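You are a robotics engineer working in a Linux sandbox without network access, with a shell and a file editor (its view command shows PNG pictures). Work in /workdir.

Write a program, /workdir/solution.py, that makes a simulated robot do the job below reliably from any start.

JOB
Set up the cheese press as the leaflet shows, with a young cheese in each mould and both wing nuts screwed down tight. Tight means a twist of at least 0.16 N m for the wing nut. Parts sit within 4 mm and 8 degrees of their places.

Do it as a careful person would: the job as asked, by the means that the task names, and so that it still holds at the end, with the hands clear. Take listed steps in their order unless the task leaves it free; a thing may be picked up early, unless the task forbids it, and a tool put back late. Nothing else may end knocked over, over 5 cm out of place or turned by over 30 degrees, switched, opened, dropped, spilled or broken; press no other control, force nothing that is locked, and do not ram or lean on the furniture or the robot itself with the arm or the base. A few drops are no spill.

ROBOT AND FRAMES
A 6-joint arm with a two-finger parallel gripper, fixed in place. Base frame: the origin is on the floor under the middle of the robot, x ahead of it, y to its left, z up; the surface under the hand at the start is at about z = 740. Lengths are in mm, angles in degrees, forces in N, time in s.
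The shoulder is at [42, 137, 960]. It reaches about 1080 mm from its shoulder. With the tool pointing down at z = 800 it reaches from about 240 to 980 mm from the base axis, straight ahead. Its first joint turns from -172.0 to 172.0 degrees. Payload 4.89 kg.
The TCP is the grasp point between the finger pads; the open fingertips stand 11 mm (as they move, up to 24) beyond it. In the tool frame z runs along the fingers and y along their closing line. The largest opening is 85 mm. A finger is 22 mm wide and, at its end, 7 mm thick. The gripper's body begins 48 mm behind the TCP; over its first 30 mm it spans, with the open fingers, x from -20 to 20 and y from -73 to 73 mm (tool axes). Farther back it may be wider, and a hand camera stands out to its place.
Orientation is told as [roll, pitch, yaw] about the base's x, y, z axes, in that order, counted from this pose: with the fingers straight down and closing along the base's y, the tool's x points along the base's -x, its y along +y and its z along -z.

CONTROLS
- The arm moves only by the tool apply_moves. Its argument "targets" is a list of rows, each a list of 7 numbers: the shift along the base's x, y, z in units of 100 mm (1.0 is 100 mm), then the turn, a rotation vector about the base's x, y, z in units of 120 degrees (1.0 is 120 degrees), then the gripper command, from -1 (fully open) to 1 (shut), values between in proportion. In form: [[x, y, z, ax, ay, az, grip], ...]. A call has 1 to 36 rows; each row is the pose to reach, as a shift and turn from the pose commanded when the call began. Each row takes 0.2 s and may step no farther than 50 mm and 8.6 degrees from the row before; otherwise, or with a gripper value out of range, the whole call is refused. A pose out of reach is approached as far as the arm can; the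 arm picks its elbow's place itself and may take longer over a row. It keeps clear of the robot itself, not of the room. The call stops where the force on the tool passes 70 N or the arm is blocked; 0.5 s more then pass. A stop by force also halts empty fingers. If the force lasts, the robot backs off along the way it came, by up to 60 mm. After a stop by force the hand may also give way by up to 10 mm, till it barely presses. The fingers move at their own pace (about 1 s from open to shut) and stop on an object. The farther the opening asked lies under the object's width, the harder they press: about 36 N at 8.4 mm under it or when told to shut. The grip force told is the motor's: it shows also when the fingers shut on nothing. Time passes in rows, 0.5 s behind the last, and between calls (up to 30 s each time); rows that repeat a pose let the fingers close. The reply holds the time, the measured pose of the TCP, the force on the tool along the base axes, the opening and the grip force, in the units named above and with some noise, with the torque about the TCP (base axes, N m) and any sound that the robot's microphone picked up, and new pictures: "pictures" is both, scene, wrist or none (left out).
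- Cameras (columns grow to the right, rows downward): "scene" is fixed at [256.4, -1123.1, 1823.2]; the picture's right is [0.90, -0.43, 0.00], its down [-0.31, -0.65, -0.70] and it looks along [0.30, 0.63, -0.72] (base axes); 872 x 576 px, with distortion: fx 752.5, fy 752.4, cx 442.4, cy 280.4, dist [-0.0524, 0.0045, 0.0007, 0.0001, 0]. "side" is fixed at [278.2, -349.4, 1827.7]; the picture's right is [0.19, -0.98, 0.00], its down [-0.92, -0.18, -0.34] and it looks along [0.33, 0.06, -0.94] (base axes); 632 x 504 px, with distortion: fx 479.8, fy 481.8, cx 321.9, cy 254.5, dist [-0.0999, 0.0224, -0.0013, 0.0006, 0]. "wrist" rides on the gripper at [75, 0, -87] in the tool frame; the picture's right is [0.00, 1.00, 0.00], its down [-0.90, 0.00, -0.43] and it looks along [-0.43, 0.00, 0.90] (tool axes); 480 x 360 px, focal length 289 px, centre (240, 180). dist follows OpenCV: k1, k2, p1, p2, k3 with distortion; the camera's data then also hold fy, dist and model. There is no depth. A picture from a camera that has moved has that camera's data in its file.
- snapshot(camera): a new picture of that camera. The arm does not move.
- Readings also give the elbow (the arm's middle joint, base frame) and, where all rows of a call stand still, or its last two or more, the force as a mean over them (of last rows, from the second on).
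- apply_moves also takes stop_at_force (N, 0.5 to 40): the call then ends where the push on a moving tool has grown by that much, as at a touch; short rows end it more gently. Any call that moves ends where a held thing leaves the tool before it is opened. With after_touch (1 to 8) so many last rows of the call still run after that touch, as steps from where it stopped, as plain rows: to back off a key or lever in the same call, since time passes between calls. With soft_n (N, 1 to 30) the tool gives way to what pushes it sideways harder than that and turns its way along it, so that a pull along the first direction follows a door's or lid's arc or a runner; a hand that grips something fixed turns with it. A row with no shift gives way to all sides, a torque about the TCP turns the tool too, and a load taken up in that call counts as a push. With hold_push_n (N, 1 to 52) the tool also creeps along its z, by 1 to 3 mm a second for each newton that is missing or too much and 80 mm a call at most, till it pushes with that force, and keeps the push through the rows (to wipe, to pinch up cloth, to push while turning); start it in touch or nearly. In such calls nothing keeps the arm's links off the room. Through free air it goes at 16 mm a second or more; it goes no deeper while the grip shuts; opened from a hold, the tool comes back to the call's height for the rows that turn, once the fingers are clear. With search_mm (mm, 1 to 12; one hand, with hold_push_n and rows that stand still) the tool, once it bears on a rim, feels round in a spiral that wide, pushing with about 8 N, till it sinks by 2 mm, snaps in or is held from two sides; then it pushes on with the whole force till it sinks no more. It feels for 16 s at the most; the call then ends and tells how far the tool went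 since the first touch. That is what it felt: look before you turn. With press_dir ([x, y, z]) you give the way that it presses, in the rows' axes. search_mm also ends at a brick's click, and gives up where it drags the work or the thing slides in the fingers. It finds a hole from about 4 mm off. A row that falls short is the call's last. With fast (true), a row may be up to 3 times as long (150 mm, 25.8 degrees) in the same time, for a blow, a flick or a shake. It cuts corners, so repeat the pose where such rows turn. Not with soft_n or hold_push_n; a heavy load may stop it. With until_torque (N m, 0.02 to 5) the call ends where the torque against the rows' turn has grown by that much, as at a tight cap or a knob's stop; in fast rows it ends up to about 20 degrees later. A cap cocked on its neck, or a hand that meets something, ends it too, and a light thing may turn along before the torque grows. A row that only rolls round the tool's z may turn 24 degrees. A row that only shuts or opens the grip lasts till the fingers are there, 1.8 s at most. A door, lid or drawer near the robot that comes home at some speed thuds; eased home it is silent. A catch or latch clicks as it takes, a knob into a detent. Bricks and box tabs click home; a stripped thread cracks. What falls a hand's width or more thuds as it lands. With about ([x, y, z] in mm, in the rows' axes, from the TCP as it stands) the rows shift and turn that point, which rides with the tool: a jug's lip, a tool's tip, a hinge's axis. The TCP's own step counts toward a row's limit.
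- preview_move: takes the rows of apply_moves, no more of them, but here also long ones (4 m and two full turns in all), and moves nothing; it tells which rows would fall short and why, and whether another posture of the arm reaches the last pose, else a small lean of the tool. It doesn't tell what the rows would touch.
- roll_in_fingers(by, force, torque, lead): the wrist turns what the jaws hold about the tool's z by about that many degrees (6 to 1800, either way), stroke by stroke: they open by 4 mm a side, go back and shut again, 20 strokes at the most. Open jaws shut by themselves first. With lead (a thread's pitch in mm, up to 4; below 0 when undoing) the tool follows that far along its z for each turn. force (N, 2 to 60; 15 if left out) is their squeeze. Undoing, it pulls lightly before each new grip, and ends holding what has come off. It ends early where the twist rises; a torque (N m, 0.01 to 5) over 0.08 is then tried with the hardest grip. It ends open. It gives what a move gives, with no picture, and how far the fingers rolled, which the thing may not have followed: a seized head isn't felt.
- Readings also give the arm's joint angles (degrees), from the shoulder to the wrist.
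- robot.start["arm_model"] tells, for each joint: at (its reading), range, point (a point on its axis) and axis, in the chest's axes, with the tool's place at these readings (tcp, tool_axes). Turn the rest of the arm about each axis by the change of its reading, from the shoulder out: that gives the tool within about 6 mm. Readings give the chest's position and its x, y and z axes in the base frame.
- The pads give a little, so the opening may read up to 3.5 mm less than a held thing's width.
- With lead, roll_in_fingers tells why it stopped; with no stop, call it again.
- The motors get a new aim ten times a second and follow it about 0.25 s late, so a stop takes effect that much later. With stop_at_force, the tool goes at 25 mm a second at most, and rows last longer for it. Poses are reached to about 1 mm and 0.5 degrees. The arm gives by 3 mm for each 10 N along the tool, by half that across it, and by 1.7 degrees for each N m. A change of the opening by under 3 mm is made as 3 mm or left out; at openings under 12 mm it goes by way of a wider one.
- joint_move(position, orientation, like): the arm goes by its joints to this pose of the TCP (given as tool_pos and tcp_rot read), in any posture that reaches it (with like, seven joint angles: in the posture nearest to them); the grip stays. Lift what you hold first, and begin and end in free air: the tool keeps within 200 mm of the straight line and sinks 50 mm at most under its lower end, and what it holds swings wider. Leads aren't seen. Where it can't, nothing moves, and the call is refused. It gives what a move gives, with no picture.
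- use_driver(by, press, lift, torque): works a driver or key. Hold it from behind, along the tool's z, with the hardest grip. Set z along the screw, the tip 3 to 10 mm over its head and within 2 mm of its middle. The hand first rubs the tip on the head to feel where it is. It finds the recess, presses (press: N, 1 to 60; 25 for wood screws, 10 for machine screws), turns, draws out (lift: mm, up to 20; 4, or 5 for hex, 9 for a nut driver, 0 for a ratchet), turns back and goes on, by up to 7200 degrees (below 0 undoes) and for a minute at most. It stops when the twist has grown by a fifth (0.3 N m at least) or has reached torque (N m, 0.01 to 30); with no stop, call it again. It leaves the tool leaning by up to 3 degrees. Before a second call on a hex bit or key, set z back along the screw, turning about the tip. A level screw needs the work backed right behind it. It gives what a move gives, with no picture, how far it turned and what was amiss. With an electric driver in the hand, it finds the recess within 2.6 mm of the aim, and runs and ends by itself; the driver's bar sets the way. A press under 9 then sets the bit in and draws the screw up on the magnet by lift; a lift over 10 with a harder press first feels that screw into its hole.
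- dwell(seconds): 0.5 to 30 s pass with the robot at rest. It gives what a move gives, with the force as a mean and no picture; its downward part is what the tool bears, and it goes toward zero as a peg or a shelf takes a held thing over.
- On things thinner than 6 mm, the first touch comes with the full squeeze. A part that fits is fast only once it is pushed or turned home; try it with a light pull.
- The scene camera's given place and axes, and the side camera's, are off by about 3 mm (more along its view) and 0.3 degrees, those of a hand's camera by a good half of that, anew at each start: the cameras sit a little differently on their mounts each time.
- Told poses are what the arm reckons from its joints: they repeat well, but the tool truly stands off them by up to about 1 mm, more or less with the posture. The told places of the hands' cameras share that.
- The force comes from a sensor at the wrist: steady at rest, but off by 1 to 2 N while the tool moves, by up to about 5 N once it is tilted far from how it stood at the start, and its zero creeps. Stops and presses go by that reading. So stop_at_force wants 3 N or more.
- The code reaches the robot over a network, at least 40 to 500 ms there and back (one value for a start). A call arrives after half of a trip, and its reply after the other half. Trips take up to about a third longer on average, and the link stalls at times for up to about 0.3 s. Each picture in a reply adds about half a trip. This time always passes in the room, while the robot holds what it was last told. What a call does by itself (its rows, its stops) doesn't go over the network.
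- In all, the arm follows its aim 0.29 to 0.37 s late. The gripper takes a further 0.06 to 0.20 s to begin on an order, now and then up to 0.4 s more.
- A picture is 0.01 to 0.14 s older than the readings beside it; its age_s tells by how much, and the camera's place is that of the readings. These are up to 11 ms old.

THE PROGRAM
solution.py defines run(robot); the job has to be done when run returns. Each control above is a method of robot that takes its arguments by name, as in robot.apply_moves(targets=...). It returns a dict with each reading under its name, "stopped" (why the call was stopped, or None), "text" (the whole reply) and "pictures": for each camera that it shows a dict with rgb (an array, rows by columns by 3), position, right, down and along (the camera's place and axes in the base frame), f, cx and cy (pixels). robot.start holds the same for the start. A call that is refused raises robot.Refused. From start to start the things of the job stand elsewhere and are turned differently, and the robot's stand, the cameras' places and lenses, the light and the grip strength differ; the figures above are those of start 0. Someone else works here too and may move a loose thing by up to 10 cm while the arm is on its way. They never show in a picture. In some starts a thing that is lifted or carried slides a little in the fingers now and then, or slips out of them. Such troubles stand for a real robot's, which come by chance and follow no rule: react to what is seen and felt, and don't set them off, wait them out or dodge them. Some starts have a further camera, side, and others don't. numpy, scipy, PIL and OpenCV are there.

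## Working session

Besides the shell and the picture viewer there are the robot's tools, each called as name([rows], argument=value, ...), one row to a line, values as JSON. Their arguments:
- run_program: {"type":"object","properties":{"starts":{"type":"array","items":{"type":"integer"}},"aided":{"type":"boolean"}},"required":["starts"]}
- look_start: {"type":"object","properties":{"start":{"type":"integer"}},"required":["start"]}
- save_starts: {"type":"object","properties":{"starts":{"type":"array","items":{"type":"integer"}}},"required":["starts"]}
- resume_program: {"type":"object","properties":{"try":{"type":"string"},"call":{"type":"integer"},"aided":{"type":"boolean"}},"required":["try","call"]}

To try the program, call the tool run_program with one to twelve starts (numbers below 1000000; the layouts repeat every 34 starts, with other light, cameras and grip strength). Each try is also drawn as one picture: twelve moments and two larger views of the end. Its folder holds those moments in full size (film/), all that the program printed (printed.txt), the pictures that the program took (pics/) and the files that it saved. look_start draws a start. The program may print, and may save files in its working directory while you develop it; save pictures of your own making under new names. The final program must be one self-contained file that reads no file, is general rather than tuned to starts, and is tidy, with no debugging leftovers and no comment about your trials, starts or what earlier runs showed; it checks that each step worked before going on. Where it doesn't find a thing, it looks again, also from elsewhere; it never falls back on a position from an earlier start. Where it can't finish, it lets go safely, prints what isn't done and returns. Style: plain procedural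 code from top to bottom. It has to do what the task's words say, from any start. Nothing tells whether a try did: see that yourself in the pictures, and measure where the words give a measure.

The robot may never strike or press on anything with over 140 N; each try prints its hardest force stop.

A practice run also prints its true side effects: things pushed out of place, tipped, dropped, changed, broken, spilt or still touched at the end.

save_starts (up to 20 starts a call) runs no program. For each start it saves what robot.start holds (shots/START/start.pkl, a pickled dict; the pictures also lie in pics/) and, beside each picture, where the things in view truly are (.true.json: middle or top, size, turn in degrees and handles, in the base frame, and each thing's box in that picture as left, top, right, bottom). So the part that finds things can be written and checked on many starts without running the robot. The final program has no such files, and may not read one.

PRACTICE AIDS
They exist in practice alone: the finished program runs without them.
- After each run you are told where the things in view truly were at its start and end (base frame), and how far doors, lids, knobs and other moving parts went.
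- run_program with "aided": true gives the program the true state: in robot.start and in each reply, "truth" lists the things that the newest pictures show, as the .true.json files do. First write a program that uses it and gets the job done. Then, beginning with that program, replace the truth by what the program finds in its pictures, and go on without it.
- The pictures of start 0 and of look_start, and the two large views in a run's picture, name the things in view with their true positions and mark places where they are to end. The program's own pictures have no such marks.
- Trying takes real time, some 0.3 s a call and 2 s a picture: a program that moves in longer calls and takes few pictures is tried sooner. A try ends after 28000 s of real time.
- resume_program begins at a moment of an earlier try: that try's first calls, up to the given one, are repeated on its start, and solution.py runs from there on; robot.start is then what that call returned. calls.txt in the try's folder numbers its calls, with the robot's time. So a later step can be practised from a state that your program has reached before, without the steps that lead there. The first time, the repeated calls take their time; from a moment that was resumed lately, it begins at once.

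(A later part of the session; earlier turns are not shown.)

```bash
cd /workdir; cat src/d_arm.py src/e_grips.py
```

```text
# ---------------------------------------------------------------- the arm and its room
# A stance is the TCP's place followed by three wrist angles in radians: the dip of the
# wrist's middle link and the last two joints. Straight lines between stances are paths.

UPPER_ARM, FOREARM, WRIST_ASIDE, WRIST_LINK, WRIST_TO_TCP = 425.0, 392.0, 134.0, 100.0, 242.0


def stance(tool):
    along = tool.R[:, 2]
    wrist = tool.p - WRIST_TO_TCP * along - world.shoulder
    swing = np.arctan2(wrist[1], wrist[0]) - np.arcsin(min(1, WRIST_ASIDE / length(wrist[:2])))
    out = np.array([np.cos(swing), np.sin(swing), 0])
    aside = np.cross(Z, out)
    link = unit(np.cross(along, aside))
    return np.array([*tool.p, np.arctan2(-link[2], link @ out), np.arccos(along @ aside),
                     np.arctan2(-tool.R[:, 0] @ np.cross(along, link), -tool.R[:, 0] @ link)])


def arm_at(stances):
    """For each stance: the tool's axes, the elbow's bend, if it is reached, and the arm as balls."""
    p = stances[:, :3] - world.shoulder
    dip, sway, roll = stances[:, 3:].T[..., None]
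    offset = (WRIST_ASIDE + WRIST_TO_TCP * np.cos(sway[:, 0])) / length(p[:, :2])
    swing = np.arctan2(p[:, 1], p[:, 0]) - np.arcsin(np.clip(offset, -1, 1))
    out = np.c_[np.cos(swing), np.sin(swing), 0 * swing]
    aside = np.cross(Z, out)
    link = np.cos(dip) * out - np.sin(dip) * Z
    along = np.cos(sway) * aside - np.sin(sway) * (np.cos(dip) * Z + np.sin(dip) * out)
    across = -np.cos(roll) * link - np.sin(roll) * np.cross(along, link)
    wrist = p - WRIST_TO_TCP * along
    end = wrist - WRIST_LINK * link - WRIST_ASIDE * aside
    cosine = (length(end) ** 2 - UPPER_ARM ** 2 - FOREARM ** 2) / (2 * UPPER_ARM * FOREARM)
    bend = np.arccos(np.clip(cosine, -1, 1))
    lean = np.arctan2((end * out).sum(1), end[:, 2]) \
        - np.arctan2(FOREARM * np.sin(bend), UPPER_ARM + FOREARM * np.cos(bend))
    elbow = UPPER_ARM * (np.sin(lean)[:, None] * out + np.cos(lean)[:, None] * Z)
    balls = ([(elbow + k * aside, 65) for k in (25, 85, 145)]
             + [(elbow + k * (end - elbow), 57) for k in np.linspace(0.14, 1.04, 16)]
             + [(end + k * aside, 45) for k in np.linspace(34, WRIST_ASIDE + 12, 6)]
             + [(wrist - k * link, 45) for k in np.linspace(-12, 130, 7)]
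             + [(wrist + k * along, 45) for k in (-28, -5, 18, 41, 64)]
             + [(wrist + k * along, 41) for k in (80, 98, 115)])
    bend = np.degrees(bend)
    reached = (bend > 6) & (bend < 150) & (abs(roll[:, 0]) < np.radians(173)) & (abs(sway[:, 0] - np.pi / 2) < 1.1)
    return Record(R=np.stack([across, np.cross(along, across), along], axis=2), bend=bend, reached=reached,
                  balls=np.stack([b[0] for b in balls], axis=1) + world.shoulder, radii=[b[1] for b in balls])


def hand_balls(width):
    """The gripper and its camera as rows of x, y, z and radius in the tool frame."""
    y, z = width / 2, fingertip(width)
    finger = ([(x, y + 4, z - k, 4.5) for x in (-7, 0, 7) for k in (4, 12, 22, 32)]
              + [(x, y + 6.5, z - k, 5.5) for x in (-4, 4) for k in (13, 22, 31, 40)]
              + [(x, y + k, z - 53, 10) for x in (-5, 5) for k in (10, 24)]
              + [(0, y / 2 + 36, -58, 17), (0, 50, -80, 20), (0, 22, -66, 21)])
    body = ([(0, 0, -98, 42), (0, 0, -115, 41), (80, 0, -98, 23), (50, 0, -115, 18)]
            + [(-34, y, z, 22) for y in (-8, 8) for z in (-88, -108)])
    return np.vstack([body, finger, np.multiply(finger, [1, -1, 1, 1])])


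def load_balls(part, grasp):
    """A part as a heap of small balls, in the frame in which it has this pose."""
    steps = [np.linspace(-size / 2 + 3, size / 2 - 3, int(size / 12) + 2) for size in part.shape.size]
    points = part.shape.middle + np.array(list(product(*steps)))
    points = points[distance_to([part], part.p + points @ part.R.T, 9) < 1.5]
    return np.c_[grasp.p + points @ grasp.R.T, np.full(len(points), 5)]


def distance_to(parts, points, limits):
    """How far each point is from the nearest of the parts, up to its limit."""
    distances = np.broadcast_to(limits, points.shape[:-1]).astype(float).ravel()
    for part in parts:
        local = (points.reshape(-1, 3) - part.p) @ part.R
        close = np.flatnonzero((abs(local - part.shape.middle) - part.shape.size / 2).max(1) < distances)
        for solid in part.shape.solids:
            near = close[(abs(local[close] - solid.middle) - solid.size / 2).max(1) < distances[close]]
            outside = (local[near] @ solid.hull[:, :3].T + solid.hull[:, 3]).max(1)
            distances[near] = np.minimum(distances[near], outside)
    return distances.reshape(points.shape[:-1])


def clearance(stances, balls, parts):
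    """For each stance, the gap (up to 30) between robot and room; -99 if it is out of reach."""
    arm = arm_at(stances)
    hand = stances[:, None, :3] + balls[:, :3] @ arm.R.transpose(0, 2, 1)
    centres = np.concatenate([arm.balls, hand], axis=1)
    radii = np.r_[arm.radii, balls[:, 3]]
    above_table = centres[..., 2] - world.table + np.where(radii < 8, 15, 0)
    room = np.minimum(above_table, world.wall - centres[..., 0])
    gaps = np.minimum(room, distance_to(parts, centres, radii + 30)) - radii
    return np.where(arm.reached, gaps.min(1), -99)


def raised(start, height):
    """The stance lifted to a height, and drawn in as far as the arm's reach asks."""
    if start[2] >= height:
        return start
    inward = unit((world.shoulder - start[:3]) * [1, 1, 0])
    tries = np.array([[*(start[:2] + k * inward[:2]), height, *start[3:]] for k in range(0, 400, 4)])
    return tries[np.argmax(arm_at(tries).bend > min(22, arm_at(start[None]).bend[0]))]


def leg(a, b):
    """Stances from a to b, one for each row, gathering and losing speed gently."""
    fine = a + np.linspace(0, 1, 9)[:, None] * (b - a)
    R = arm_at(fine).R
    rows = 8 * max(length(b[:3] - a[:3]) / 8 / 46, length(rotvec(R[1:] @ R[:-1].transpose(0, 2, 1))).max() / 8)
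    count = int(np.ceil(rows)) + 2 if rows > 1 else 2
    speeds = np.minimum(1, np.minimum(np.arange(1, count + 1), np.arange(count, 0, -1)) / 3)
    return a + (np.cumsum(speeds) / speeds.sum())[:, None] * (b - a)


def plan_path(start, goal, balls, parts):
    """The corners of a low way up, across and down that keeps well clear, or None."""
    a, b = stance(start), stance(goal)
    lowest = 0 if length(goal.p - start.p) < 90 else 150
    best, least = None, np.inf
    for height in world.table + np.array([lowest, 180, 210, 240, 270, 300, 340, 390, 440]):
        corners = [a, raised(a, height), raised(b, height), b]
        path = np.vstack([np.linspace(c, d, 2 + int(length((d - c) * [1, 1, 1, 240, 240, 140]) / 10))
                          for c, d in zip(corners, corners[1:])])
        gaps = clearance(path, balls, parts)
        gone = np.r_[0, np.cumsum(length(np.diff(path[:, :3], axis=0)))]
        wanted = np.minimum(np.minimum(gaps[0] + 0.15 * gone, gaps[-1] + 0.15 * (gone[-1] - gone)), 20)
        lack = (wanted - gaps).max()
        if gaps[-1] > 0 and gaps.min() > min(gaps[0], gaps[-1], 10) - 2.5 and lack < least - 2:
            best, least = corners, lack
        if least < 2:
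            break
    return best


# ---------------------------------------------------------------- choosing grips and places
# For each shape: how deep between the fingers it is held, how much wider they open, how far
# they are told to shut, and its holds as (point, closing direction, width, cost).

GRIPS = {
    "tray": (6.5, 17, 0, [((0, side * 44.3, 13), Y, 3, 0) for side in SIDES]),
    "mould": (13, 14, 55, [((0, 0, 58 + up), None, 60.4, up) for up in (0, 4)]),
    "cheese": (8.5, 14, 48.8, [((0, 0, 32.5), None, 51, 0)]),
    "follower": (10, 16, 0, [((0, 0, 46 + up), None, 28, up) for up in (0, 4)]),
    "bar": (6, 9, 0, [((x, 0, 9), Y, 36, abs(x) / 3) for x in range(-120, 121, 40)]),
    "spring": (9, 14, 14, [((0, 0, 23 + up), None, 20, up) for up in (0, 4)]),
    "wing nut": (9.5, 12, 0, [((0, 0, 17.7), turn(Y, skew) @ X, 44, 1.5 * abs(skew)) for skew in (0, -15, 15)]
                 + [((0, 0, 9), Z, 19, 25)]),
}
RIM_GRIP = (5, 14, 0, [(29.2 * out + 66 * Z, out, 3.5, 0) for out in circle(1, 0)])
TILTS, LEANS = [*range(-70, -40, 2), *range(-40, 37, 4)], (0, -5, 5, -10, 10)
HOVER = 65.0


def fingertip_height(tool, width):
    """How far the lowest corner of the fingertips is above the table."""
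    return tool.p[2] - world.table - abs(tool.R[2]) @ [11, width / 2 + 7, fingertip(width)]


def grips(part, tilts, leans=(0,), yaw_step=10, kind=None):
    """The ways to take the part with the tool at these tilts and the fingers at these slopes."""
    depth, extra, shut, holds = kind or GRIPS[part.shape.name]
    for point, direction, width, cost in holds:
        if direction is not None:
            closing = part.R @ direction
            yaws = [heading(closing) + 90 * side for side in SIDES if abs(closing[2]) < 0.6]
        elif lying(part):
            yaws = [bearing(part) + yaw for yaw in (0, 180)]
        else:
            yaws = heading(part.p - world.shoulder) + np.arange(0, 360, yaw_step)
        spot = part.p + part.R @ point
        for yaw, tilt, lean in product(yaws, tilts, leans):
            R, sine = hand_turn(yaw, tilt, lean), np.sin(np.radians(tilt))
            beyond = fingertip(width) - (depth if abs(tilt) < 40 else min(depth, 7))
            p = spot - R @ [6 * sine * (spot[2] < world.table + 20), 0, beyond]
            p[2] += max(0, 0.5 - fingertip_height(pose(p, R), width))
            if not lean or fingertip(width) - (spot - p) @ R[:, 2] - abs(R[2, 1]) * width / 2 > 1.5:
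                yield Record(tool=pose(p, R), point=np.array(point), width=width, opening=width + extra, shut=shut,
                             cost=cost + 0.4 * abs(tilt) + 3 * abs(lean), tilt=tilt, release=part.R)


def pose_costs(tools, balls, parts):
    """What speaks against coming straight down to each pose; infinite where it cannot be done."""
    stances = np.array([stance(tool) for tool in tools])
    gaps, bends = np.full(len(tools), 30.0), np.full(len(tools), 180.0)
    for height in (0, HOVER, HOVER / 2):
        lifted = stances + [0, 0, height, 0, 0, 0]
        arm = arm_at(lifted)
        gaps[~arm.reached], bends = 0, np.minimum(bends, arm.bend)
        for batch in np.array_split(np.flatnonzero(gaps > 0.5), 1 + len(tools) // 300):
            gaps[batch] = np.minimum(gaps[batch], clearance(lifted[batch], balls, parts))
    costs = 150 / (abs(gaps) + 2) + 0.6 * np.maximum(0, 35 - bends) + 2 * abs(stances[:, 5] - stance(world.aim)[5])
    return np.where(gaps > 0.5, costs, np.inf)


def best_grip(part, options, limit=np.inf):
    """The easiest of the grips over which the camera has the part in sight. After a mishap
    chance has a say, so that the same grip is not tried over and over."""
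    options, obstacles = list(options), others(world.held or part)
    costs = np.array([grip.cost for grip in options], float)
    for opening in {grip.opening for grip in options}:
        group = [k for k, grip in enumerate(options) if grip.opening == opening]
        costs[group] += pose_costs([options[k].tool for k in group], hand_balls(opening), obstacles)
    corners = np.vstack(solid_corners([part]))
    for k in np.argsort(costs + world.chance.uniform(0, 5 * min(world.mishaps, 5), len(costs))):
        eye = compose(options[k].tool, world.mount).p + HOVER * Z
        if costs[k] < limit and hidden(corners, eye, obstacles).mean() < 0.4:
            return options[k]
    return None


def plain_grip(part):
    """The grip from straight above with which an upright part goes onto the press."""
    return best_grip(part, (g for g in grips(part, [0]) if g.cost == 0 and upright(part)), 55)


def righting_grip(part):
    """A grip from which the wrist can stand the part up, or so nearly that it settles on its
    base. A part on its head is laid on its side first."""
    targets = [90] if tilt_of(part.R) > 150 else [0, 12, 24, 32] if part.shape is NUT else [0, 12, 24]
    options = []
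    for grip, target, side in product(grips(part, (-60, -45, -30, -15, 0, 15, 30, 35)), targets, SIDES):
        swing = turn(unit(grip.tool.R[:, 1] * [1, 1, 0]), side * (tilt_of(part.R) - target))
        place = make_part(part.shape, part.p, swing @ part.R)
        after = compose(place, compose(inverse(part), grip.tool))
        if (abs(tilt_of(place.R) - target) < 3 and fingertip_height(after, grip.width) > 0
                and -62 < np.degrees(np.arctan2(-after.R[2, 0], -after.R[2, 2])) < 37):
            options.append(Record(**{**vars(grip), "release": place.R, "cost": grip.cost + 0.6 * target}))
    return best_grip(part, options, 35 + min((grip.cost for grip in options), default=0))


def levelling_touch(nut):
    """A pose in which the fingertips' edges bear on both wings of a lying nut."""
    spot = np.array([*(nut.p + 19 * nut.R[:, 2])[:2], world.table + 6])
    options = []
    for side, tilt in product(SIDES, (0, 15, 30)):
        R = hand_turn(bearing(nut) + 90 - 90 * side, side * tilt)
        options.append(Record(tool=pose(spot - R @ [11 * side, 0, fingertip(26)], R), width=26, opening=26, cost=tilt))
    return best_grip(nut, options)


def settled(place):
    """How a part comes to rest that is let go in this pose: if it leans, it tips back about its foot."""
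    R = stood_up(place.R) if tilt_of(place.R) < 40 else place.R
    foot = place.shape.corners[(place.shape.corners @ place.R[2]).argmin()]
    return make_part(place.shape, place.p + place.R @ foot + R @ (place.shape.middle - foot), R)


def next_grip(part):
    return plain_grip(part) if upright(part) else righting_grip(part)


def fetching_grip(part):
    """Any grip that reaches the part, be it far away or in a tight spot."""
    return best_grip(part, grips(part, TILTS, (0,) if part.shape.round else LEANS, 2), 90)


def awkward_grip(part):
    """The last resort: a grip on a mould's near wall, or one with the very fingertips."""
    on_wall = part.shape is MOULD and upright(part) and best_grip(part, grips(part, TILTS, (-25, 25), kind=RIM_GRIP))
    return on_wall or best_grip(part, grips(part, TILTS, LEANS, 3, (4.5, *GRIPS[part.shape.name][1:])))


def dragging_touch(part):
    """A pose in which the shut fingers bear on a low part's top, with the shift that gains most
    room. A lying part is drawn lengthwise if possible, since it rolls sideways."""
    corners = np.vstack(solid_corners([part]))
    top = corners[corners[:, 2] > corners[:, 2].max() - 0.5].mean(0)
    points = load_balls(part, part)[:, :3]
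    shifts = [way for way in circle(25, 0) if distance_to(others(part), points + way / 5, 9).min()
              > distance_to(others(part), points, 9).min() - 0.5]
    if not shifts or (part.shape.round and upright(part)):
        return None
    shift = max(shifts, key=lambda way: np.sqrt(np.maximum(distance_to(others(part), points + way, 90), 0)).mean()
                + 0.02 * way @ unit(world.shoulder - top) + 0.4 * abs(way @ part.R[:, 2]))
    tools = [pose(top - R @ [-11 * np.sign(R[2, 0].round(3)), 0, fingertip(0)], R)
             for R in (hand_turn(yaw, tilt) for yaw in range(0, 360, 10) for tilt in (-40, -25, -10, 0, 10, 25))]
    ends = pose_costs([shifted(tool, shift) for tool in tools], hand_balls(0), others(part))
    return best_grip(part, [Record(tool=tool, width=0, opening=0, shift=shift, cost=cost + 50 * abs(tool.R[2, 0]))
                            for tool, cost in zip(tools, ends)])


def free_place(part, R):
    """Where to set the held part down, turned like R but for its yaw, so that it is easy to
    take again: a pose on the stretch of table over which the parts were found."""
    spots = level_grid(world.slate.p + 20 * Z, 20, 25).reshape(-1, 3)
    spots = spots[(spots[:, :2] @ world.area[:, :2].T + world.area[:, 2]).max(1) < -15]
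    room = distance_to(others(part), spots, 110)
    far = np.maximum(0, abs(length((spots - world.shoulder)[:, :2]) - 570) - 130)
    ranking = 0.06 * length(spots - part.p) + 0.3 * far - room
    balls = np.vstack([hand_balls(world.grip.opening), load_balls(part, world.grasp) + [0, 0, 0, 2.5]])
    for limit, spot in product((22, 45), spots[np.argsort(ranking)[:60]]):
        places = [make_part(part.shape, spot, turn(Z, yaw) @ R) for yaw in range(0, 360, 15)]
        costs = pose_costs([compose(place, inverse(world.grasp)) for place in places], balls, others(part))
        for k in np.argsort(costs)[:4 if upright(places[0]) else None]:
            if costs[k] < limit and next_grip(settled(places[k])):
                return places[k]
    raise RuntimeError(f"no free place for the {part.shape.name}")
```

```bash
cd /workdir; cat src/f_moves.py src/g_stock.py
```

```text
# ---------------------------------------------------------------- moving and looking
# world.aim is the pose last commanded, world.tool the pose last measured.

def note(reading):
    """Keeps what the robot tells. What it holds rides along."""
    world.reading, world.width = reading, reading["opening"]
    R = Rotation.from_euler("xyz", reading["tcp_rot"], degrees=True).as_matrix()
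    world.tool = pose(reading["tool_pos"], R @ TOOL_DOWN)
    if world.held:
        set_pose(world.held, compose(world.tool, world.grasp))


def send(steps, **options):
    """One call, its rows given as (shift, turn) from the aim. True if it ran to its end."""
    grip = 1 - 2 * min(world.opening, OPEN) / OPEN
    note(world.robot.apply_moves(
        targets=[[*map(float, (*shift / 100, *spin / 120, grip))] for shift, spin in steps], **options))
    shift, spin = steps[-1]
    world.aim = pose(world.aim.p + shift, turn(spin, 1) @ world.aim.R)
    if world.reading["stopped"] or "hold_push_n" in options:
        world.aim = world.tool
    return not world.reading["stopped"]


def follow(poses, **options):
    """Runs the tool through the poses, a row for each. True if nothing stopped it."""
    while poses:
        steps = [(a.p - world.aim.p, rotvec(a.R @ world.aim.R.T)) for a in poses[:36]]
        count = next((k for k, (_, spin) in enumerate(steps) if length(spin) > 168), len(steps))
        if not send(steps[:count], **options):
            return False
        poses = poses[count:]
    return True


def set_grip(opening):
    world.opening = opening
    send([(0 * Z, 0 * Z)] * 2)


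def holds():
    return world.reading["finger_force"] > 1.5 and -min(4, world.grip.width / 2) < world.width - world.grip.width < 4


def check_load():
    if world.held and not holds():
        lost, world.held = world.held, None
        lost.known, world.focus = False, middle(lost)
        raise RuntimeError(f"the {lost.shape.name} has left the fingers")


def go_by(corners):
    stances = np.vstack([np.vstack([leg(a, b), b]) for a, b in zip(corners, corners[1:]) if a is not b])
    arrived = follow([pose(s[:3], R) for s, R in zip(stances, arm_at(stances).R)])
    check_load()
    if not arrived:
        raise RuntimeError(f"the arm was held up ({world.reading['stopped']})")


def rise(height=HOVER):
    """Straight up, as far as the arm reaches."""
    tries = stance(world.aim) + np.linspace(height, 0, 12)[:, None] * [0, 0, 1, 0, 0, 0]
    go_by([tries[-1], tries[arm_at(tries).reached.argmax()]])


def find_way(goal):
    balls = hand_balls(world.width)
    if world.held:
        balls = np.vstack([balls, load_balls(world.held, world.grasp)])
    return plan_path(world.aim, goal, balls, others(world.held))


def travel(goal, opening=None):
    """Goes to the goal by a free way. Empty fingers narrow before they go, and widen afterwards."""
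    opening = world.opening if world.held or opening is None else opening
    if opening < world.opening:
        set_grip(opening)
    corners = find_way(goal)
    if corners is None:
        raise RuntimeError("no free way for the arm")
    go_by(corners)
    if opening > world.opening:
        set_grip(opening)
    drift = rotvec(world.tool.R @ world.aim.R.T)
    world.aim = pose(world.aim.p + 0.3 * (world.tool.p - world.aim.p), turn(drift, 0.3) @ world.aim.R)


def lower(point, marks, force=4):
    """Straight down to the point, slowly near the marked heights, till the first touch.
    Returns how far above the point it ended."""
    heights = [world.aim.p[2]] * 2
    while heights[-1] > point[2]:
        near = any(abs(heights[-1] - mark - 2) < 6 for mark in marks)
        heights.append(max(point[2], heights[-1] - (1.4 if near else 4.8)))
    follow([pose([*point[:2], z], world.aim.R) for z in heights], stop_at_force=force)
    check_load()
    return world.tool.p[2] - point[2]


def look():
    return make_view(world.robot.snapshot(camera="wrist")["pictures"]["wrist"], world.tool, world.width)


def look_from(point, yaws, distance):
    """Pictures of the point from about these sides, as far as the arm can get there."""
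    views = []
    for yaw in yaws:
        for swivel, tilt, farther in product((0, -25, 25), (0, 15, 30), (0, 50, 110)):
            R = hand_turn(yaw + swivel, tilt)
            sight = turn(Y, 5) @ world.mount.R[:, 2]
            tool = pose(point - R @ (world.mount.p + (distance + farther) * sight), R)
            if np.isfinite(pose_costs([tool], hand_balls(OPEN), others(world.held))[0]) and find_way(tool):
                travel(tool, OPEN)
                views.append(look())
                break
    return views


def look_around(point, spread, distance):
    """Pictures of the point from the robot's side and from left and right, the nearest first."""
    swivels = np.array([-spread, 0, spread]) * (1 if stance(world.aim)[5] > 0 else -1)
    return look_from(point, heading(point - world.shoulder) + swivels, distance)


# ---------------------------------------------------------------- finding the things

def overview(spots, swivel=0):
    """Pictures from high above these places on the table."""
    views = []
    for spot in spots:
        reach = np.array([*spot, world.table + 390]) - world.shoulder
        reach[:2] *= min(1, 785 / length(reach[:2]))
        travel(pose(world.shoulder + reach, hand_turn(swivel)), OPEN)
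        views.append(look())
    return views


def survey(swivel):
    """Pictures of the whole table, in two rows about the press."""
    centre = world.slate.p[1] if world.slate.known else world.aim.p[1] / 2
    spots = [(420, -290), (420, 0), (420, 290), (680, 270), (680, 0), (680, -270)]
    return overview([(x - abs(swivel), centre + y) for x, y in spots], swivel)


def missing():
    return [part for part in world.parts if not part.known]


def move_press(before):
    """What sits on the slate goes where the slate has gone."""
    if world.slate.R[:, 0] @ before.R[:, 0] < 0:
        world.slate.R = world.slate.R @ turn(Z, 180)
    for part in world.parts:
        if part.placed:
            set_pose(part, compose(world.slate, compose(inverse(before), part)))


def take_stock(views, centre, radius, toppled):
    """Forgets the things that the pictures contradict and looks for all that are missing."""
    before = pose(world.slate.p, world.slate.R)
    for part in others(world.held):
        if not part.placed and part.shape is not LEAFLET and support(part, views, unseen=1) < 0.5:
            part.known = fit_on_table(part, views) > 0.55
    for shape in SHAPES:
        wanted = [part for part in missing() if part.shape is shape]
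        rests = shape.rests if toppled else shape.rests[:1]
        for part, found in zip(wanted, detect(shape, views, centre, radius, rests, len(wanted)) if wanted else ()):
            set_pose(part, found)
            part.known = True
    move_press(before)


def find_slate(views):
    """The slate's size in the pictures also tells how far back the camera sits."""
    for found in () if world.slate.known else detect(SLATE, views, views[0].tool.p + 300 * X, 900, [UPRIGHT]):
        set_pose(world.slate, found)
        world.slate.known = True
    if world.slate.known:
        fit(world.slate, views, (6, 6, 0, 0, 0, 3), reaches=WIDE, mount_leeway=(0.5, 0.5, 3, 0.2, 0.2, 0.2))


def search_table():
    """Surveys the table, again from other sides while something is missing."""
    world.survey = []
    for swivel in (0, 30, -30):
        world.survey = world.survey[-6:] + survey(swivel)
        if world.wood is None:
            world.wood = table_colour(world.survey)
            find_slate(world.survey)
        for toppled in (False, True):
            if missing():
                take_stock(world.survey, np.array([700, world.aim.p[1] + 270]), 800, toppled)
        if not missing():
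            break


def require(*parts):
    names = [part.shape.name for part in parts if not part.known]
    if names:
        raise RuntimeError("not found: " + ", ".join(names))


def find_everything():
    """Finds the slate, then the parts about it, and notes how far the table reaches at least.
    The leaflet is only in the way, so the job can do without it."""
    for y in world.aim.p[1] / 2 + np.array([0, 300, -300]):
        if not world.slate.known:
            find_slate(overview([(400, y)]))
    search_table()
    require(*(part for part in world.parts if part.shape is not LEAFLET))
    corners = np.vstack(solid_corners(others()))
    world.wall = max(corners[:, 0].max() + 25, max(part.p[0] for part in others()) + 110)
    world.area = ConvexHull([part.p[:2] for part in others() if part.shape is not LEAFLET]).equations


def feel_height():
    """Touches the slate between its rods, which tells the height of the table."""
    point = world.slate.p + (26 + fingertip(0)) * Z
    tools = [pose(point + HOVER * Z, hand_turn(heading(world.slate.R[:, 0]) + side * 90)) for side in SIDES]
    travel(tools[pose_costs(tools, hand_balls(0), others()).argmin()], 0)
    if fit(world.slate, [look()], (4, 4, 2, 0, 0, 3), reaches=WIDE) < 0.5:
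        raise RuntimeError("the slate is not where it was")
    change = lower(point - 12 * Z, [point[2]]) - 12
    touched = world.reading["stopped"]
    rise()
    if not touched:
        raise RuntimeError("the slate was not felt")
    world.table += change
    for part in world.parts:
        part.p[2] += change


def fit_slate_and_camera(views):
    """Fits both together, seeking the edges near and far in turn, and keeps what fits best."""
    slate, mount, fits = world.slate, world.mount, []
    start = pose([*slate.p[:2], world.table], stood_up(slate.R))
    for reaches in ((4, 3), (12, 8, 5), (20, 14, 9, 5)):
        set_pose(slate, start)
        world.mount = mount
        fit(slate, views, (5, 5, 0, 0, 0, 1), reaches=reaches, mount_leeway=(3, 3, 3, 0.4, 0.4, 0.4))
        seen = fit(slate, views, (2, 2, 0, 0.15, 0.15, 1), mount_leeway=(1.5, 1.5, 1.5, 0.3, 0.3, 0.3))
        fits.append((seen, pose(slate.p, slate.R), world.mount))
    seen, best, world.mount = max([(0.6, start, mount)] + fits, key=lambda f: f[0])
    set_pose(slate, best)
    return seen > 0.6


def gauge_rods():
    """Measures the rods from several sides, and with them how the camera sits on the hand."""
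    slate, before = world.slate, pose(world.slate.p, world.slate.R)
    world.focus = slate.p
    tips = [slate.p + slate.R @ [side * ROD_X, 0, ROD_TOP - 25] for side in SIDES]
    if not fit_slate_and_camera([view for tip in tips for view in look_around(tip, 100, 195)]):
        raise RuntimeError("the slate is not where it was")
    move_press(before)


def refine_places():
    """Once the table's height and the camera's seat are measured, the survey tells more."""
    for part in others(world.slate):
        before = pose(part.p, part.R)
        if fit_on_table(part, world.survey, reaches=(4, 2, 1.5)) < 0.55:
            set_pose(part, before)
```

```bash
cd /workdir; cat src/h_handling.py src/i_press.py src/j_run.py
```

```text
# ---------------------------------------------------------------- taking and putting

def confirm(part, views):
    """Refines the place of a part that is in view. A lying one may have rolled or tipped."""
    before = pose(part.p, part.R)
    rests = [turn(Z, bearing(part) + 90) @ R for R in part.shape.rests if lying(part) and abs(R[2, 2]) < 0.9]
    if fit_best(part, views, [before] + [make_part(part.shape, middle(part), R) for R in rests], (WIDE, NARROW)) < 0.5:
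        set_pose(part, before)
        raise RuntimeError(f"the {part.shape.name} is not where it was")


def see_grasp(view, leeway):
    """Refines how the held part sits in the fingers, and returns the picture's support."""
    seen = fit(world.held, [view], leeway, world.tool.R, NARROW if max(leeway) < 2 else WIDE)
    world.grasp = compose(inverse(world.tool), world.held)
    return seen


def check_grasp(view):
    """Notices if the held part has slid down or swung in the fingers."""
    part, before = world.held, compose(world.tool, world.grasp)
    sag = 1.0 if part.shape is TRAY else 0.1
    scores = []
    for drop in range(15):
        set_pose(part, shifted(before, -drop * Z))
        scores.append(support(part, [view]) - 0.06 * (drop > 0))
    drop = np.argmax(scores) if max(scores) > 0.42 else 0
    set_pose(part, shifted(before, -drop * Z))
    tries = [(see_grasp(view, (0.5 if drop else 0.1, 0.1, 0.5 if drop else 0.1, sag, 0.3, 0.2)), world.grasp)]
    if tries[0][0] < world.grasp_support - 0.15:
        tries.append((see_grasp(view, (3, 0.2, 3, sag, 5, 0.5)) - 0.1, world.grasp))
    world.grasp = max(tries, key=lambda t: t[0])[1]
    set_pose(part, compose(world.tool, world.grasp))


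def squeeze(part, grip):
    """Shuts the fingers on the part; on a cheese just so far that they carry it."""
    opening = grip.shut
    set_grip(opening)
    while part.shape is CHEESE and world.reading["finger_force"] < 3.6 and opening > grip.shut - 3:
        opening -= np.clip((5 - world.reading["finger_force"]) / 3.3, 0.4, 0.8)
        set_grip(opening + 6)
        set_grip(opening)


def between_fingers(part, point):
    """The part's pose once the fingers have drawn this point of it to their middle and set it square."""
    closing, spot = world.tool.R[:, 1], part.p + part.R @ point
    R = turn(unit(np.cross(closing, Z)), 90 - angle_between(closing, Z)) @ part.R
    return pose(spot - closing * (closing @ (spot - world.tool.p)) - R @ point, R)


def aim_at(part, grip):
    """Brings the hand over the part by sight. Returns the pose to come down to."""
    if grip is None:
        raise RuntimeError(f"no way to grip the {part.shape.name}")
    world.focus, world.grip = middle(part), grip
    before, views = Record(**vars(part)), []
    if part.shape is BAR:
        across = bearing(part) + 90
        views = look_from(middle(part), [across if np.cos(np.radians(across)) > 0 else across + 180], 230)
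    travel(shifted(grip.tool, HOVER * Z), grip.opening)
    views.append(look())
    confirm(part, views)
    if abs(tilt_of(part.R) - tilt_of(before.R)) > 8 or roll_of(part) > roll_of(before) + 14:
        raise RuntimeError(f"the {part.shape.name} has rolled over")
    swivel = turn(Z, bearing(part) - bearing(before))
    goal = pose(middle(part) + swivel @ (grip.tool.p - middle(before)), swivel @ grip.tool.R)
    if not np.isfinite(pose_costs([goal], hand_balls(grip.opening - 2), others(part))[0]):
        raise RuntimeError(f"no room to grip the {part.shape.name}")
    travel(shifted(goal, 45 * Z))
    return goal, views[:-1]


def take(part, grip):
    """Comes down on the part, grips it and lifts it."""
    goal, views = aim_at(part, grip)
    if lower(goal.p, [goal.p[2] - 4], force=5) > 2.5:
        raise RuntimeError(f"the fingers met something at the {part.shape.name}")
    before = middle(part)
    views.append(look())
    fit_on_table(part, views, 1.5)
    if support(part, views, unseen=1) < 0.35 or length(middle(part) - before) > 3:
        raise RuntimeError(f"the {part.shape.name} has shifted")
    squeeze(part, grip)
    if not holds():
        raise RuntimeError(f"the {part.shape.name} was not gripped")
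    world.held, world.rest = part, stood_up(part.R) if upright(part) else part.R
    set_pose(part, between_fingers(part, grip.point))
    world.grasp_support = see_grasp(look(), (0.2 if part.shape is BAR else 1, 0.5, 0.1, 0.3 if upright(part) else 6, 0.3, 1))
    rise(30)


def level_wings(nut):
    """A nut that has rolled onto one wing gives no hold, so both are pressed onto the table."""
    goal, _ = aim_at(nut, levelling_touch(nut))
    lower(goal.p, [goal.p[2] + 8, goal.p[2]])
    rise()
    confirm(nut, [look()])


def drag_clear(part, touch):
    """Presses lightly on a hemmed-in part and draws it along the table to where it has more room."""
    goal, _ = aim_at(part, touch)
    lower(goal.p - 5 * Z, [goal.p[2]], force=3)
    if not world.reading["stopped"] or world.tool.p[2] > goal.p[2] + 4:
        raise RuntimeError(f"the top of the {part.shape.name} was not felt")
    send([(touch.shift * k / 10, 0 * Z) for k in range(11)], hold_push_n=4)
    rise()
    part.p = part.p + touch.shift
    confirm(part, [look()])


def tool_for(place):
    """The tool's pose that brings the held part to a place."""
    return compose(place, inverse(world.grasp))


def bring_over(place, height):
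    """Carries the held part to so high above a place, and looks how it then sits in the fingers."""
    travel(shifted(tool_for(place), (height + 25) * Z))
    world.focus, view = place.p, look()
    check_grasp(view)
    return view


def let_go():
    world.held = None
    set_grip(world.grip.opening)
    rise()


def put_down(R):
    """Sets the held part down at a free place, turned like R but for its yaw."""
    part = world.held
    place = free_place(part, R)
    bring_over(place, 0)
    goal = tool_for(place)
    travel(shifted(goal, 15 * Z))
    if lower(goal.p - 1.2 * Z, [goal.p[2]]) > 13:
        raise RuntimeError(f"something is in the way of the {part.shape.name}")
    let_go()
    set_pose(part, settled(place))
    if not upright(part):
        note(world.robot.dwell(seconds=4))
    confirm(part, [look()])


def make_ready(part):
    """Fetches the part nearer and stands it up, till it can be taken from straight above."""
    require(part)
    for _ in range(7):
        if plain_grip(part):
            return
        if roll_of(part) > 11 and levelling_touch(part):
            level_wings(part)
        grip = next_grip(part) or fetching_grip(part)
        touch = None if grip else dragging_touch(part)
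        if touch:
            drag_clear(part, touch)
        else:
            take(part, grip or awkward_grip(part))
            put_down(world.grip.release)
    raise RuntimeError(f"the {part.shape.name} cannot be made ready")


# ---------------------------------------------------------------- building the press
# For each shape: the heights of its underside, over that of the thing it goes on, at which
# it comes to rest and at which it enters.

SEATS = {"tray": (26, 32.5), "mould": (4, 10.4), "cheese": (4, 70), "follower": (44, 70),
         "bar": (130, ROD_TOP), "spring": (146, ROD_TOP), "wing nut": (186.5, ROD_TOP)}
NUT_SEATED, PITCH = 178.0, 1.45
TIGHT = 0.25


def seat_point(part, base, offset):
    """Where the part's underside comes to rest, and how far above that it enters."""
    rest, entry = SEATS[part.shape.name]
    return base.p + base.R @ [offset, 0, rest], entry - rest


def seat_turn(part, base, offset):
    """Of the turns in which the held part fits, the one that suits the arm best."""
    point, _ = seat_point(part, base, offset)
    if part.shape is NUT:
        return stood_up(hand_turn(heading(point - world.shoulder) + 90) @ world.grasp.R)
    if part.shape.round:
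        turns = [turn(Z, yaw) @ stood_up(part.R) for yaw in range(0, 360, 10)]
    else:
        turns = [turn(Z, heading(base.R[:, 0]) + yaw) for yaw in (0, 180)]
    sunk = 45 * Z * (part.shape is CHEESE)
    costs = pose_costs([tool_for(pose(point + sunk, R)) for R in turns], hand_balls(world.grip.opening),
                       [other for other in others(part) if other is not base or base.shape is not MOULD])
    if not np.isfinite(costs).any():
        raise RuntimeError(f"no room to put the {part.shape.name} in")
    return turns[costs.argmin()]


def check_base(base, view):
    if support(world.slate, [view], unseen=1) < 0.35:
        raise RuntimeError("the slate is not where it was")
    if base is not world.slate:
        fit(base, [view], (0.4, 0.4, 0, 0, 0, 0 if base.shape.round else 0.2), reaches=(2, 1.5))


def insert(part, base, offset, R):
    """Lowers the held part into its seat, feeling for the way in if it lands on a rim.
    Returns whether it got there."""
    point, entry = seat_point(part, base, offset)
    check_base(base, bring_over(pose(point, R), entry))
    point, entry = seat_point(part, base, offset)
    travel(shifted(tool_for(pose(point, R)), (entry + 12) * Z))
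    goal = point - world.tool.R @ world.grasp.p
    marks = [goal[2], goal[2] + entry]
    if base.shape is MOULD:
        goal[2] = max(goal[2], base.p[2] + 72 + fingertip(world.grip.width))
    if lower(goal, marks) < 2.5:
        return True
    check_grasp(look())
    for _ in range(2):
        if part.p[2] - point[2] > 2.5 and part.shape is not CHEESE:
            send([(0 * Z, 0 * Z)] * 5, hold_push_n=3, search_mm=3)
            check_load()
    return part.p[2] - point[2] < (20 if part.shape is SPRING else 2.5)


def spin(degrees, step, sink=0.0, **options):
    """Turns the tool about the upright, clockwise if below 0. True if nothing stopped it."""
    count = int(np.ceil(abs(degrees) / step))
    return send([(-sink * k / count * Z, degrees * k / count * Z) for k in range(1, count + 1)], **options)


def start_thread():
    """Turns the held nut on under a light push, and tries with a light pull if it has taken."""
    spin(-240, 20, hold_push_n=3)
    follow([world.aim] * 2)
    height, pushing = world.tool.p[2], world.reading["contact_force"][2]
    follow([shifted(world.aim, 2.5 * Z)] * 3)
    taken = world.tool.p[2] - height < 1 and world.reading["contact_force"][2] < pushing - 2
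    follow([shifted(world.aim, -2.5 * Z)])
    check_load()
    return taken


def cheese_shows(mould, view):
    """Whether the inside of the mould is yellower than its wall."""
    away = unit((mould.p - camera(view).p) * [1, 1, 0])
    inside, wall = (np.median(sample(tone(view), project(view, mould.p + points[None]))[0], axis=0) for points in
                    (circle(6, 44) + 8 * away, circle(3, 45) * [0.3, 0.3, 1] - 30 * away))
    return inside[1] > wall[1] + 0.03


def fit_over(part, point, heights, views):
    """Finds the part at one of these heights over the point, and returns its support."""
    fits, R = [], stood_up(part.R)
    for height in heights:
        set_pose(part, pose(point + height * Z, R))
        fits.append((fit(part, views, (1.5, 1.5, 1.5, 1, 1, 0 if part.shape.round else 2)), pose(part.p, part.R)))
    seen, best = max(fits, key=lambda f: f[0])
    set_pose(part, best)
    return seen


def check_seated(part, base, offset):
    """Looks whether the part sits in its place, and notes where exactly. When in doubt it looks
    from more sides, and also higher up, where the part may have caught."""
    point, _ = seat_point(part, base, offset)
    views = [look()] + (look_from(point, [heading(point - world.shoulder)], 200) if part.shape is TRAY else [])
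    if part.shape is CHEESE:
        part.p = point
        part.known = cheese_shows(base, views[0]) or any(
            cheese_shows(base, view) for view in look_around(point + 45 * Z, 60, 200))
    elif part.p[2] > point[2] + 2.5 or fit_over(part, point, [0], views) < 0.62 or length(part.p - point) > 3:
        views += look_around(point + part.shape.middle, 70, 200)
        part.known = fit_over(part, point, range(0, 48, 4), views) > 0.45
    part.placed = part.known and length(part.p - point) < 3.5 and tilt_of(part.R) < 6
    if not part.placed:
        raise RuntimeError(f"the {part.shape.name} does not sit in its place")
    if part.shape in (TRAY, MOULD):
        part.p[2], part.R = point[2], stood_up(part.R)
        fit(part, views, (1.5, 1.5, 0, 0, 0, 0 if part.shape.round else 1), reaches=NARROW)


def put_in(part, base, offset):
    """One step of the leaflet: the part goes onto the base, so far along it from its middle.
    A part that is nowhere on the table may have fallen into its seat. A nut that does not
    take the thread sits askew in the fingers, so it is not tried again with the same grip."""
    if not part.known:
        point, entry = seat_point(part, base, offset)
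        look_from(point + entry * Z, [heading(point - world.shoulder)], 200)
        return check_seated(part, base, offset)
    make_ready(part)
    take(part, plain_grip(part))
    for _ in range(1 if part.shape is NUT else 3):
        if insert(part, base, offset, seat_turn(part, base, offset)) and (part.shape is not NUT or start_thread()):
            let_go()
            return check_seated(part, base, offset)
        rise(max(20, base.p[2] + SEATS[part.shape.name][1] + 15 - part.p[2]))
    raise RuntimeError(f"the {part.shape.name} does not go in")


def twist():
    """The torque against turning clockwise, as the middle one of three readings."""
    readings = [world.reading["torque"][2]]
    for _ in range(2):
        note(world.robot.dwell(seconds=0.5))
        readings.append(world.reading["torque"][2])
    return float(np.median(readings))


def turn_nut(nut, degrees, step, **options):
    """Turns the gripped nut clockwise, following its thread. True if the torque stayed low."""
    before = world.tool.R
    free = spin(-degrees, step, PITCH * degrees / 360, **options)
    turned = (30 - heading((world.tool.R @ before.T)[:, 0])) % 360 - 30
    nut.R = turn(Z, -turned) @ nut.R
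    nut.p[2] = max(nut.p[2] - PITCH * turned / 360, world.slate.p[2] + NUT_SEATED)
    return free


def screw_down(nut):
    """Grips the nut by its hub and runs it down by half turns, then tightens it by degrees."""
    world.focus = nut.p
    world.grip = Record(width=18, opening=55)
    reach = (fingertip(18) + 4) * Z
    tools = [pose(nut.p + reach, hand_turn(heading(nut.R[:, 0]) + yaw)) for yaw in (0, 180)]
    tool = min(tools, key=lambda t: abs(stance(t)[5] + 1.4))
    travel(shifted(tool, 45 * Z), world.grip.opening)
    if lower(tool.p, [], force=5) > 2.5:
        raise RuntimeError("the fingers met something at the wing nut")
    for _ in range(24):
        idle = world.reading["torque"][2]
        set_grip(0)
        if not holds():
            raise RuntimeError("the wing nut was not gripped")
        room = 140 - np.degrees(stance(world.aim)[5])
        if not turn_nut(nut, min(180, room), 8, until_torque=0.11):
            for _ in range(22):
                torque = twist() - idle
                if torque >= TIGHT:
                    let_go()
                    return check_screwed_down(nut, torque)
                turn_nut(nut, 2, 2)
        set_grip(world.grip.opening)
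        back = np.clip(np.degrees(stance(world.aim)[5]) + 170, 0, 359) // 180 * 180
        if back:
            spin(back, 23)
    raise RuntimeError("the wing nut does not get tight")


def check_screwed_down(nut, torque):
    views = look_around(nut.p + 8 * Z, 60, 180)
    fit(nut, views, (0.5, 0.5, 3, 0, 0, 20), reaches=WIDE)
    gap = nut.p[2] - world.slate.p[2] - NUT_SEATED
    if gap > 3:
        raise RuntimeError(f"the wing nut is stuck {gap:.0f} mm above its spring")
    print(f"wing nut tightened to {torque:.2f} N m")


# ---------------------------------------------------------------- the job

def recover():
    """After a mishap: gets clear, looks where things are now, and puts down what is held."""
    if not world.held:
        set_grip(max(world.grip.opening, world.width))
    rise()
    if world.area is not None:
        spot = np.array([*world.focus[:2], world.table + 20])
        take_stock(look_around(spot, 60, 340), spot, 260, toppled=True)
        if any(part.shape is not LEAFLET for part in missing()):
            search_table()
        require(world.slate)
    if world.held:
        put_down(world.rest)


def insist(action, *arguments):
    """Does one step, and tries it anew after each mishap."""
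    for world.mishaps in range(10):
        try:
            if world.mishaps:
                recover()
            return action(*arguments)
        except RuntimeError as error:
            print(f"Trouble: {error}.")
    raise RuntimeError("too many mishaps")


def withdraw():
    """Sets down what is still held and takes the hand up and away."""
    if world.held:
        try:
            put_down(world.rest)
        except RuntimeError:
            pass
    if world.held:
        lower(world.aim.p - (middle(world.held)[2] - world.table) * Z, [])
    let_go()
    overview([(420, world.aim.p[1] / 2)])


def begin(robot):
    start = robot.start
    world.robot, world.held, world.wood, world.area = robot, None, None, None
    note(start)
    world.aim, world.focus, world.opening = world.tool, world.tool.p, OPEN
    world.grip = Record(width=OPEN, opening=OPEN)
    world.shoulder = np.add(start["chest position"], start["arm_model"]["point"][0])
    world.table, world.wall = 740.0, np.inf
    world.mishaps, world.chance = 0, np.random.default_rng(0)
    picture = start["pictures"]["wrist"]
    eye = pose(picture["position"], np.transpose([picture[axis] for axis in ("right", "down", "along")]))
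    world.mount = compose(inverse(world.tool), eye)
    world.mount.R = Rotation.from_matrix(world.mount.R).as_matrix()
    world.parts = [make_part(shape, 0 * Z, np.eye(3)) for shape in SHAPES + SHAPES[4:]]
    for part in world.parts:
        part.known = False
    world.slate = world.parts[0]


def run(robot):
    begin(robot)
    slate = world.slate
    (tray,), moulds, cheeses, followers, (bar,), springs, nuts = (
        [part for part in world.parts if part.shape is shape]
        for shape in (TRAY, MOULD, CHEESE, FOLLOWER, BAR, SPRING, NUT))
    steps = [("find the parts", find_everything), ("feel the slate", feel_height), ("measure the rods", gauge_rods)]
    steps += [("find the parts", refine_places)]
    steps += [("bring the parts within reach", make_ready, part) for part in world.parts[2:]]
    steps += [("put the tray on the slate", put_in, tray, slate, 0)]
    steps += [("stand a mould in the tray", put_in, m, tray, side * SEAT_X) for m, side in zip(moulds, SIDES)]
    steps += [("put a cheese in a mould", put_in, c, m, 0) for c, m in zip(cheeses, moulds)]
    steps += [("set a follower on a cheese", put_in, f, m, 0) for f, m in zip(followers, moulds)]
    steps += [("measure the rods", gauge_rods), ("lay the bar on the followers", put_in, bar, slate, 0)]
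    steps += [("slip a spring over a rod", put_in, s, slate, side * ROD_X) for s, side in zip(springs, SIDES)]
    steps += [("start a wing nut on a rod", put_in, n, slate, side * ROD_X) for n, side in zip(nuts, SIDES)]
    steps += [("screw a wing nut down tight", screw_down, nut) for nut in nuts]
    try:
        while steps:
            insist(*steps[0][1:])
            steps.pop(0)
        print("The press is set up.")
    except (RuntimeError, robot.Refused) as error:
        print(f"Gave up: {error}. Not done: {'; '.join(dict.fromkeys(step[0] for step in steps))}.")
    try:
        withdraw()
    except (RuntimeError, robot.Refused) as error:
        print(f"The hand could not withdraw: {error}.")
```

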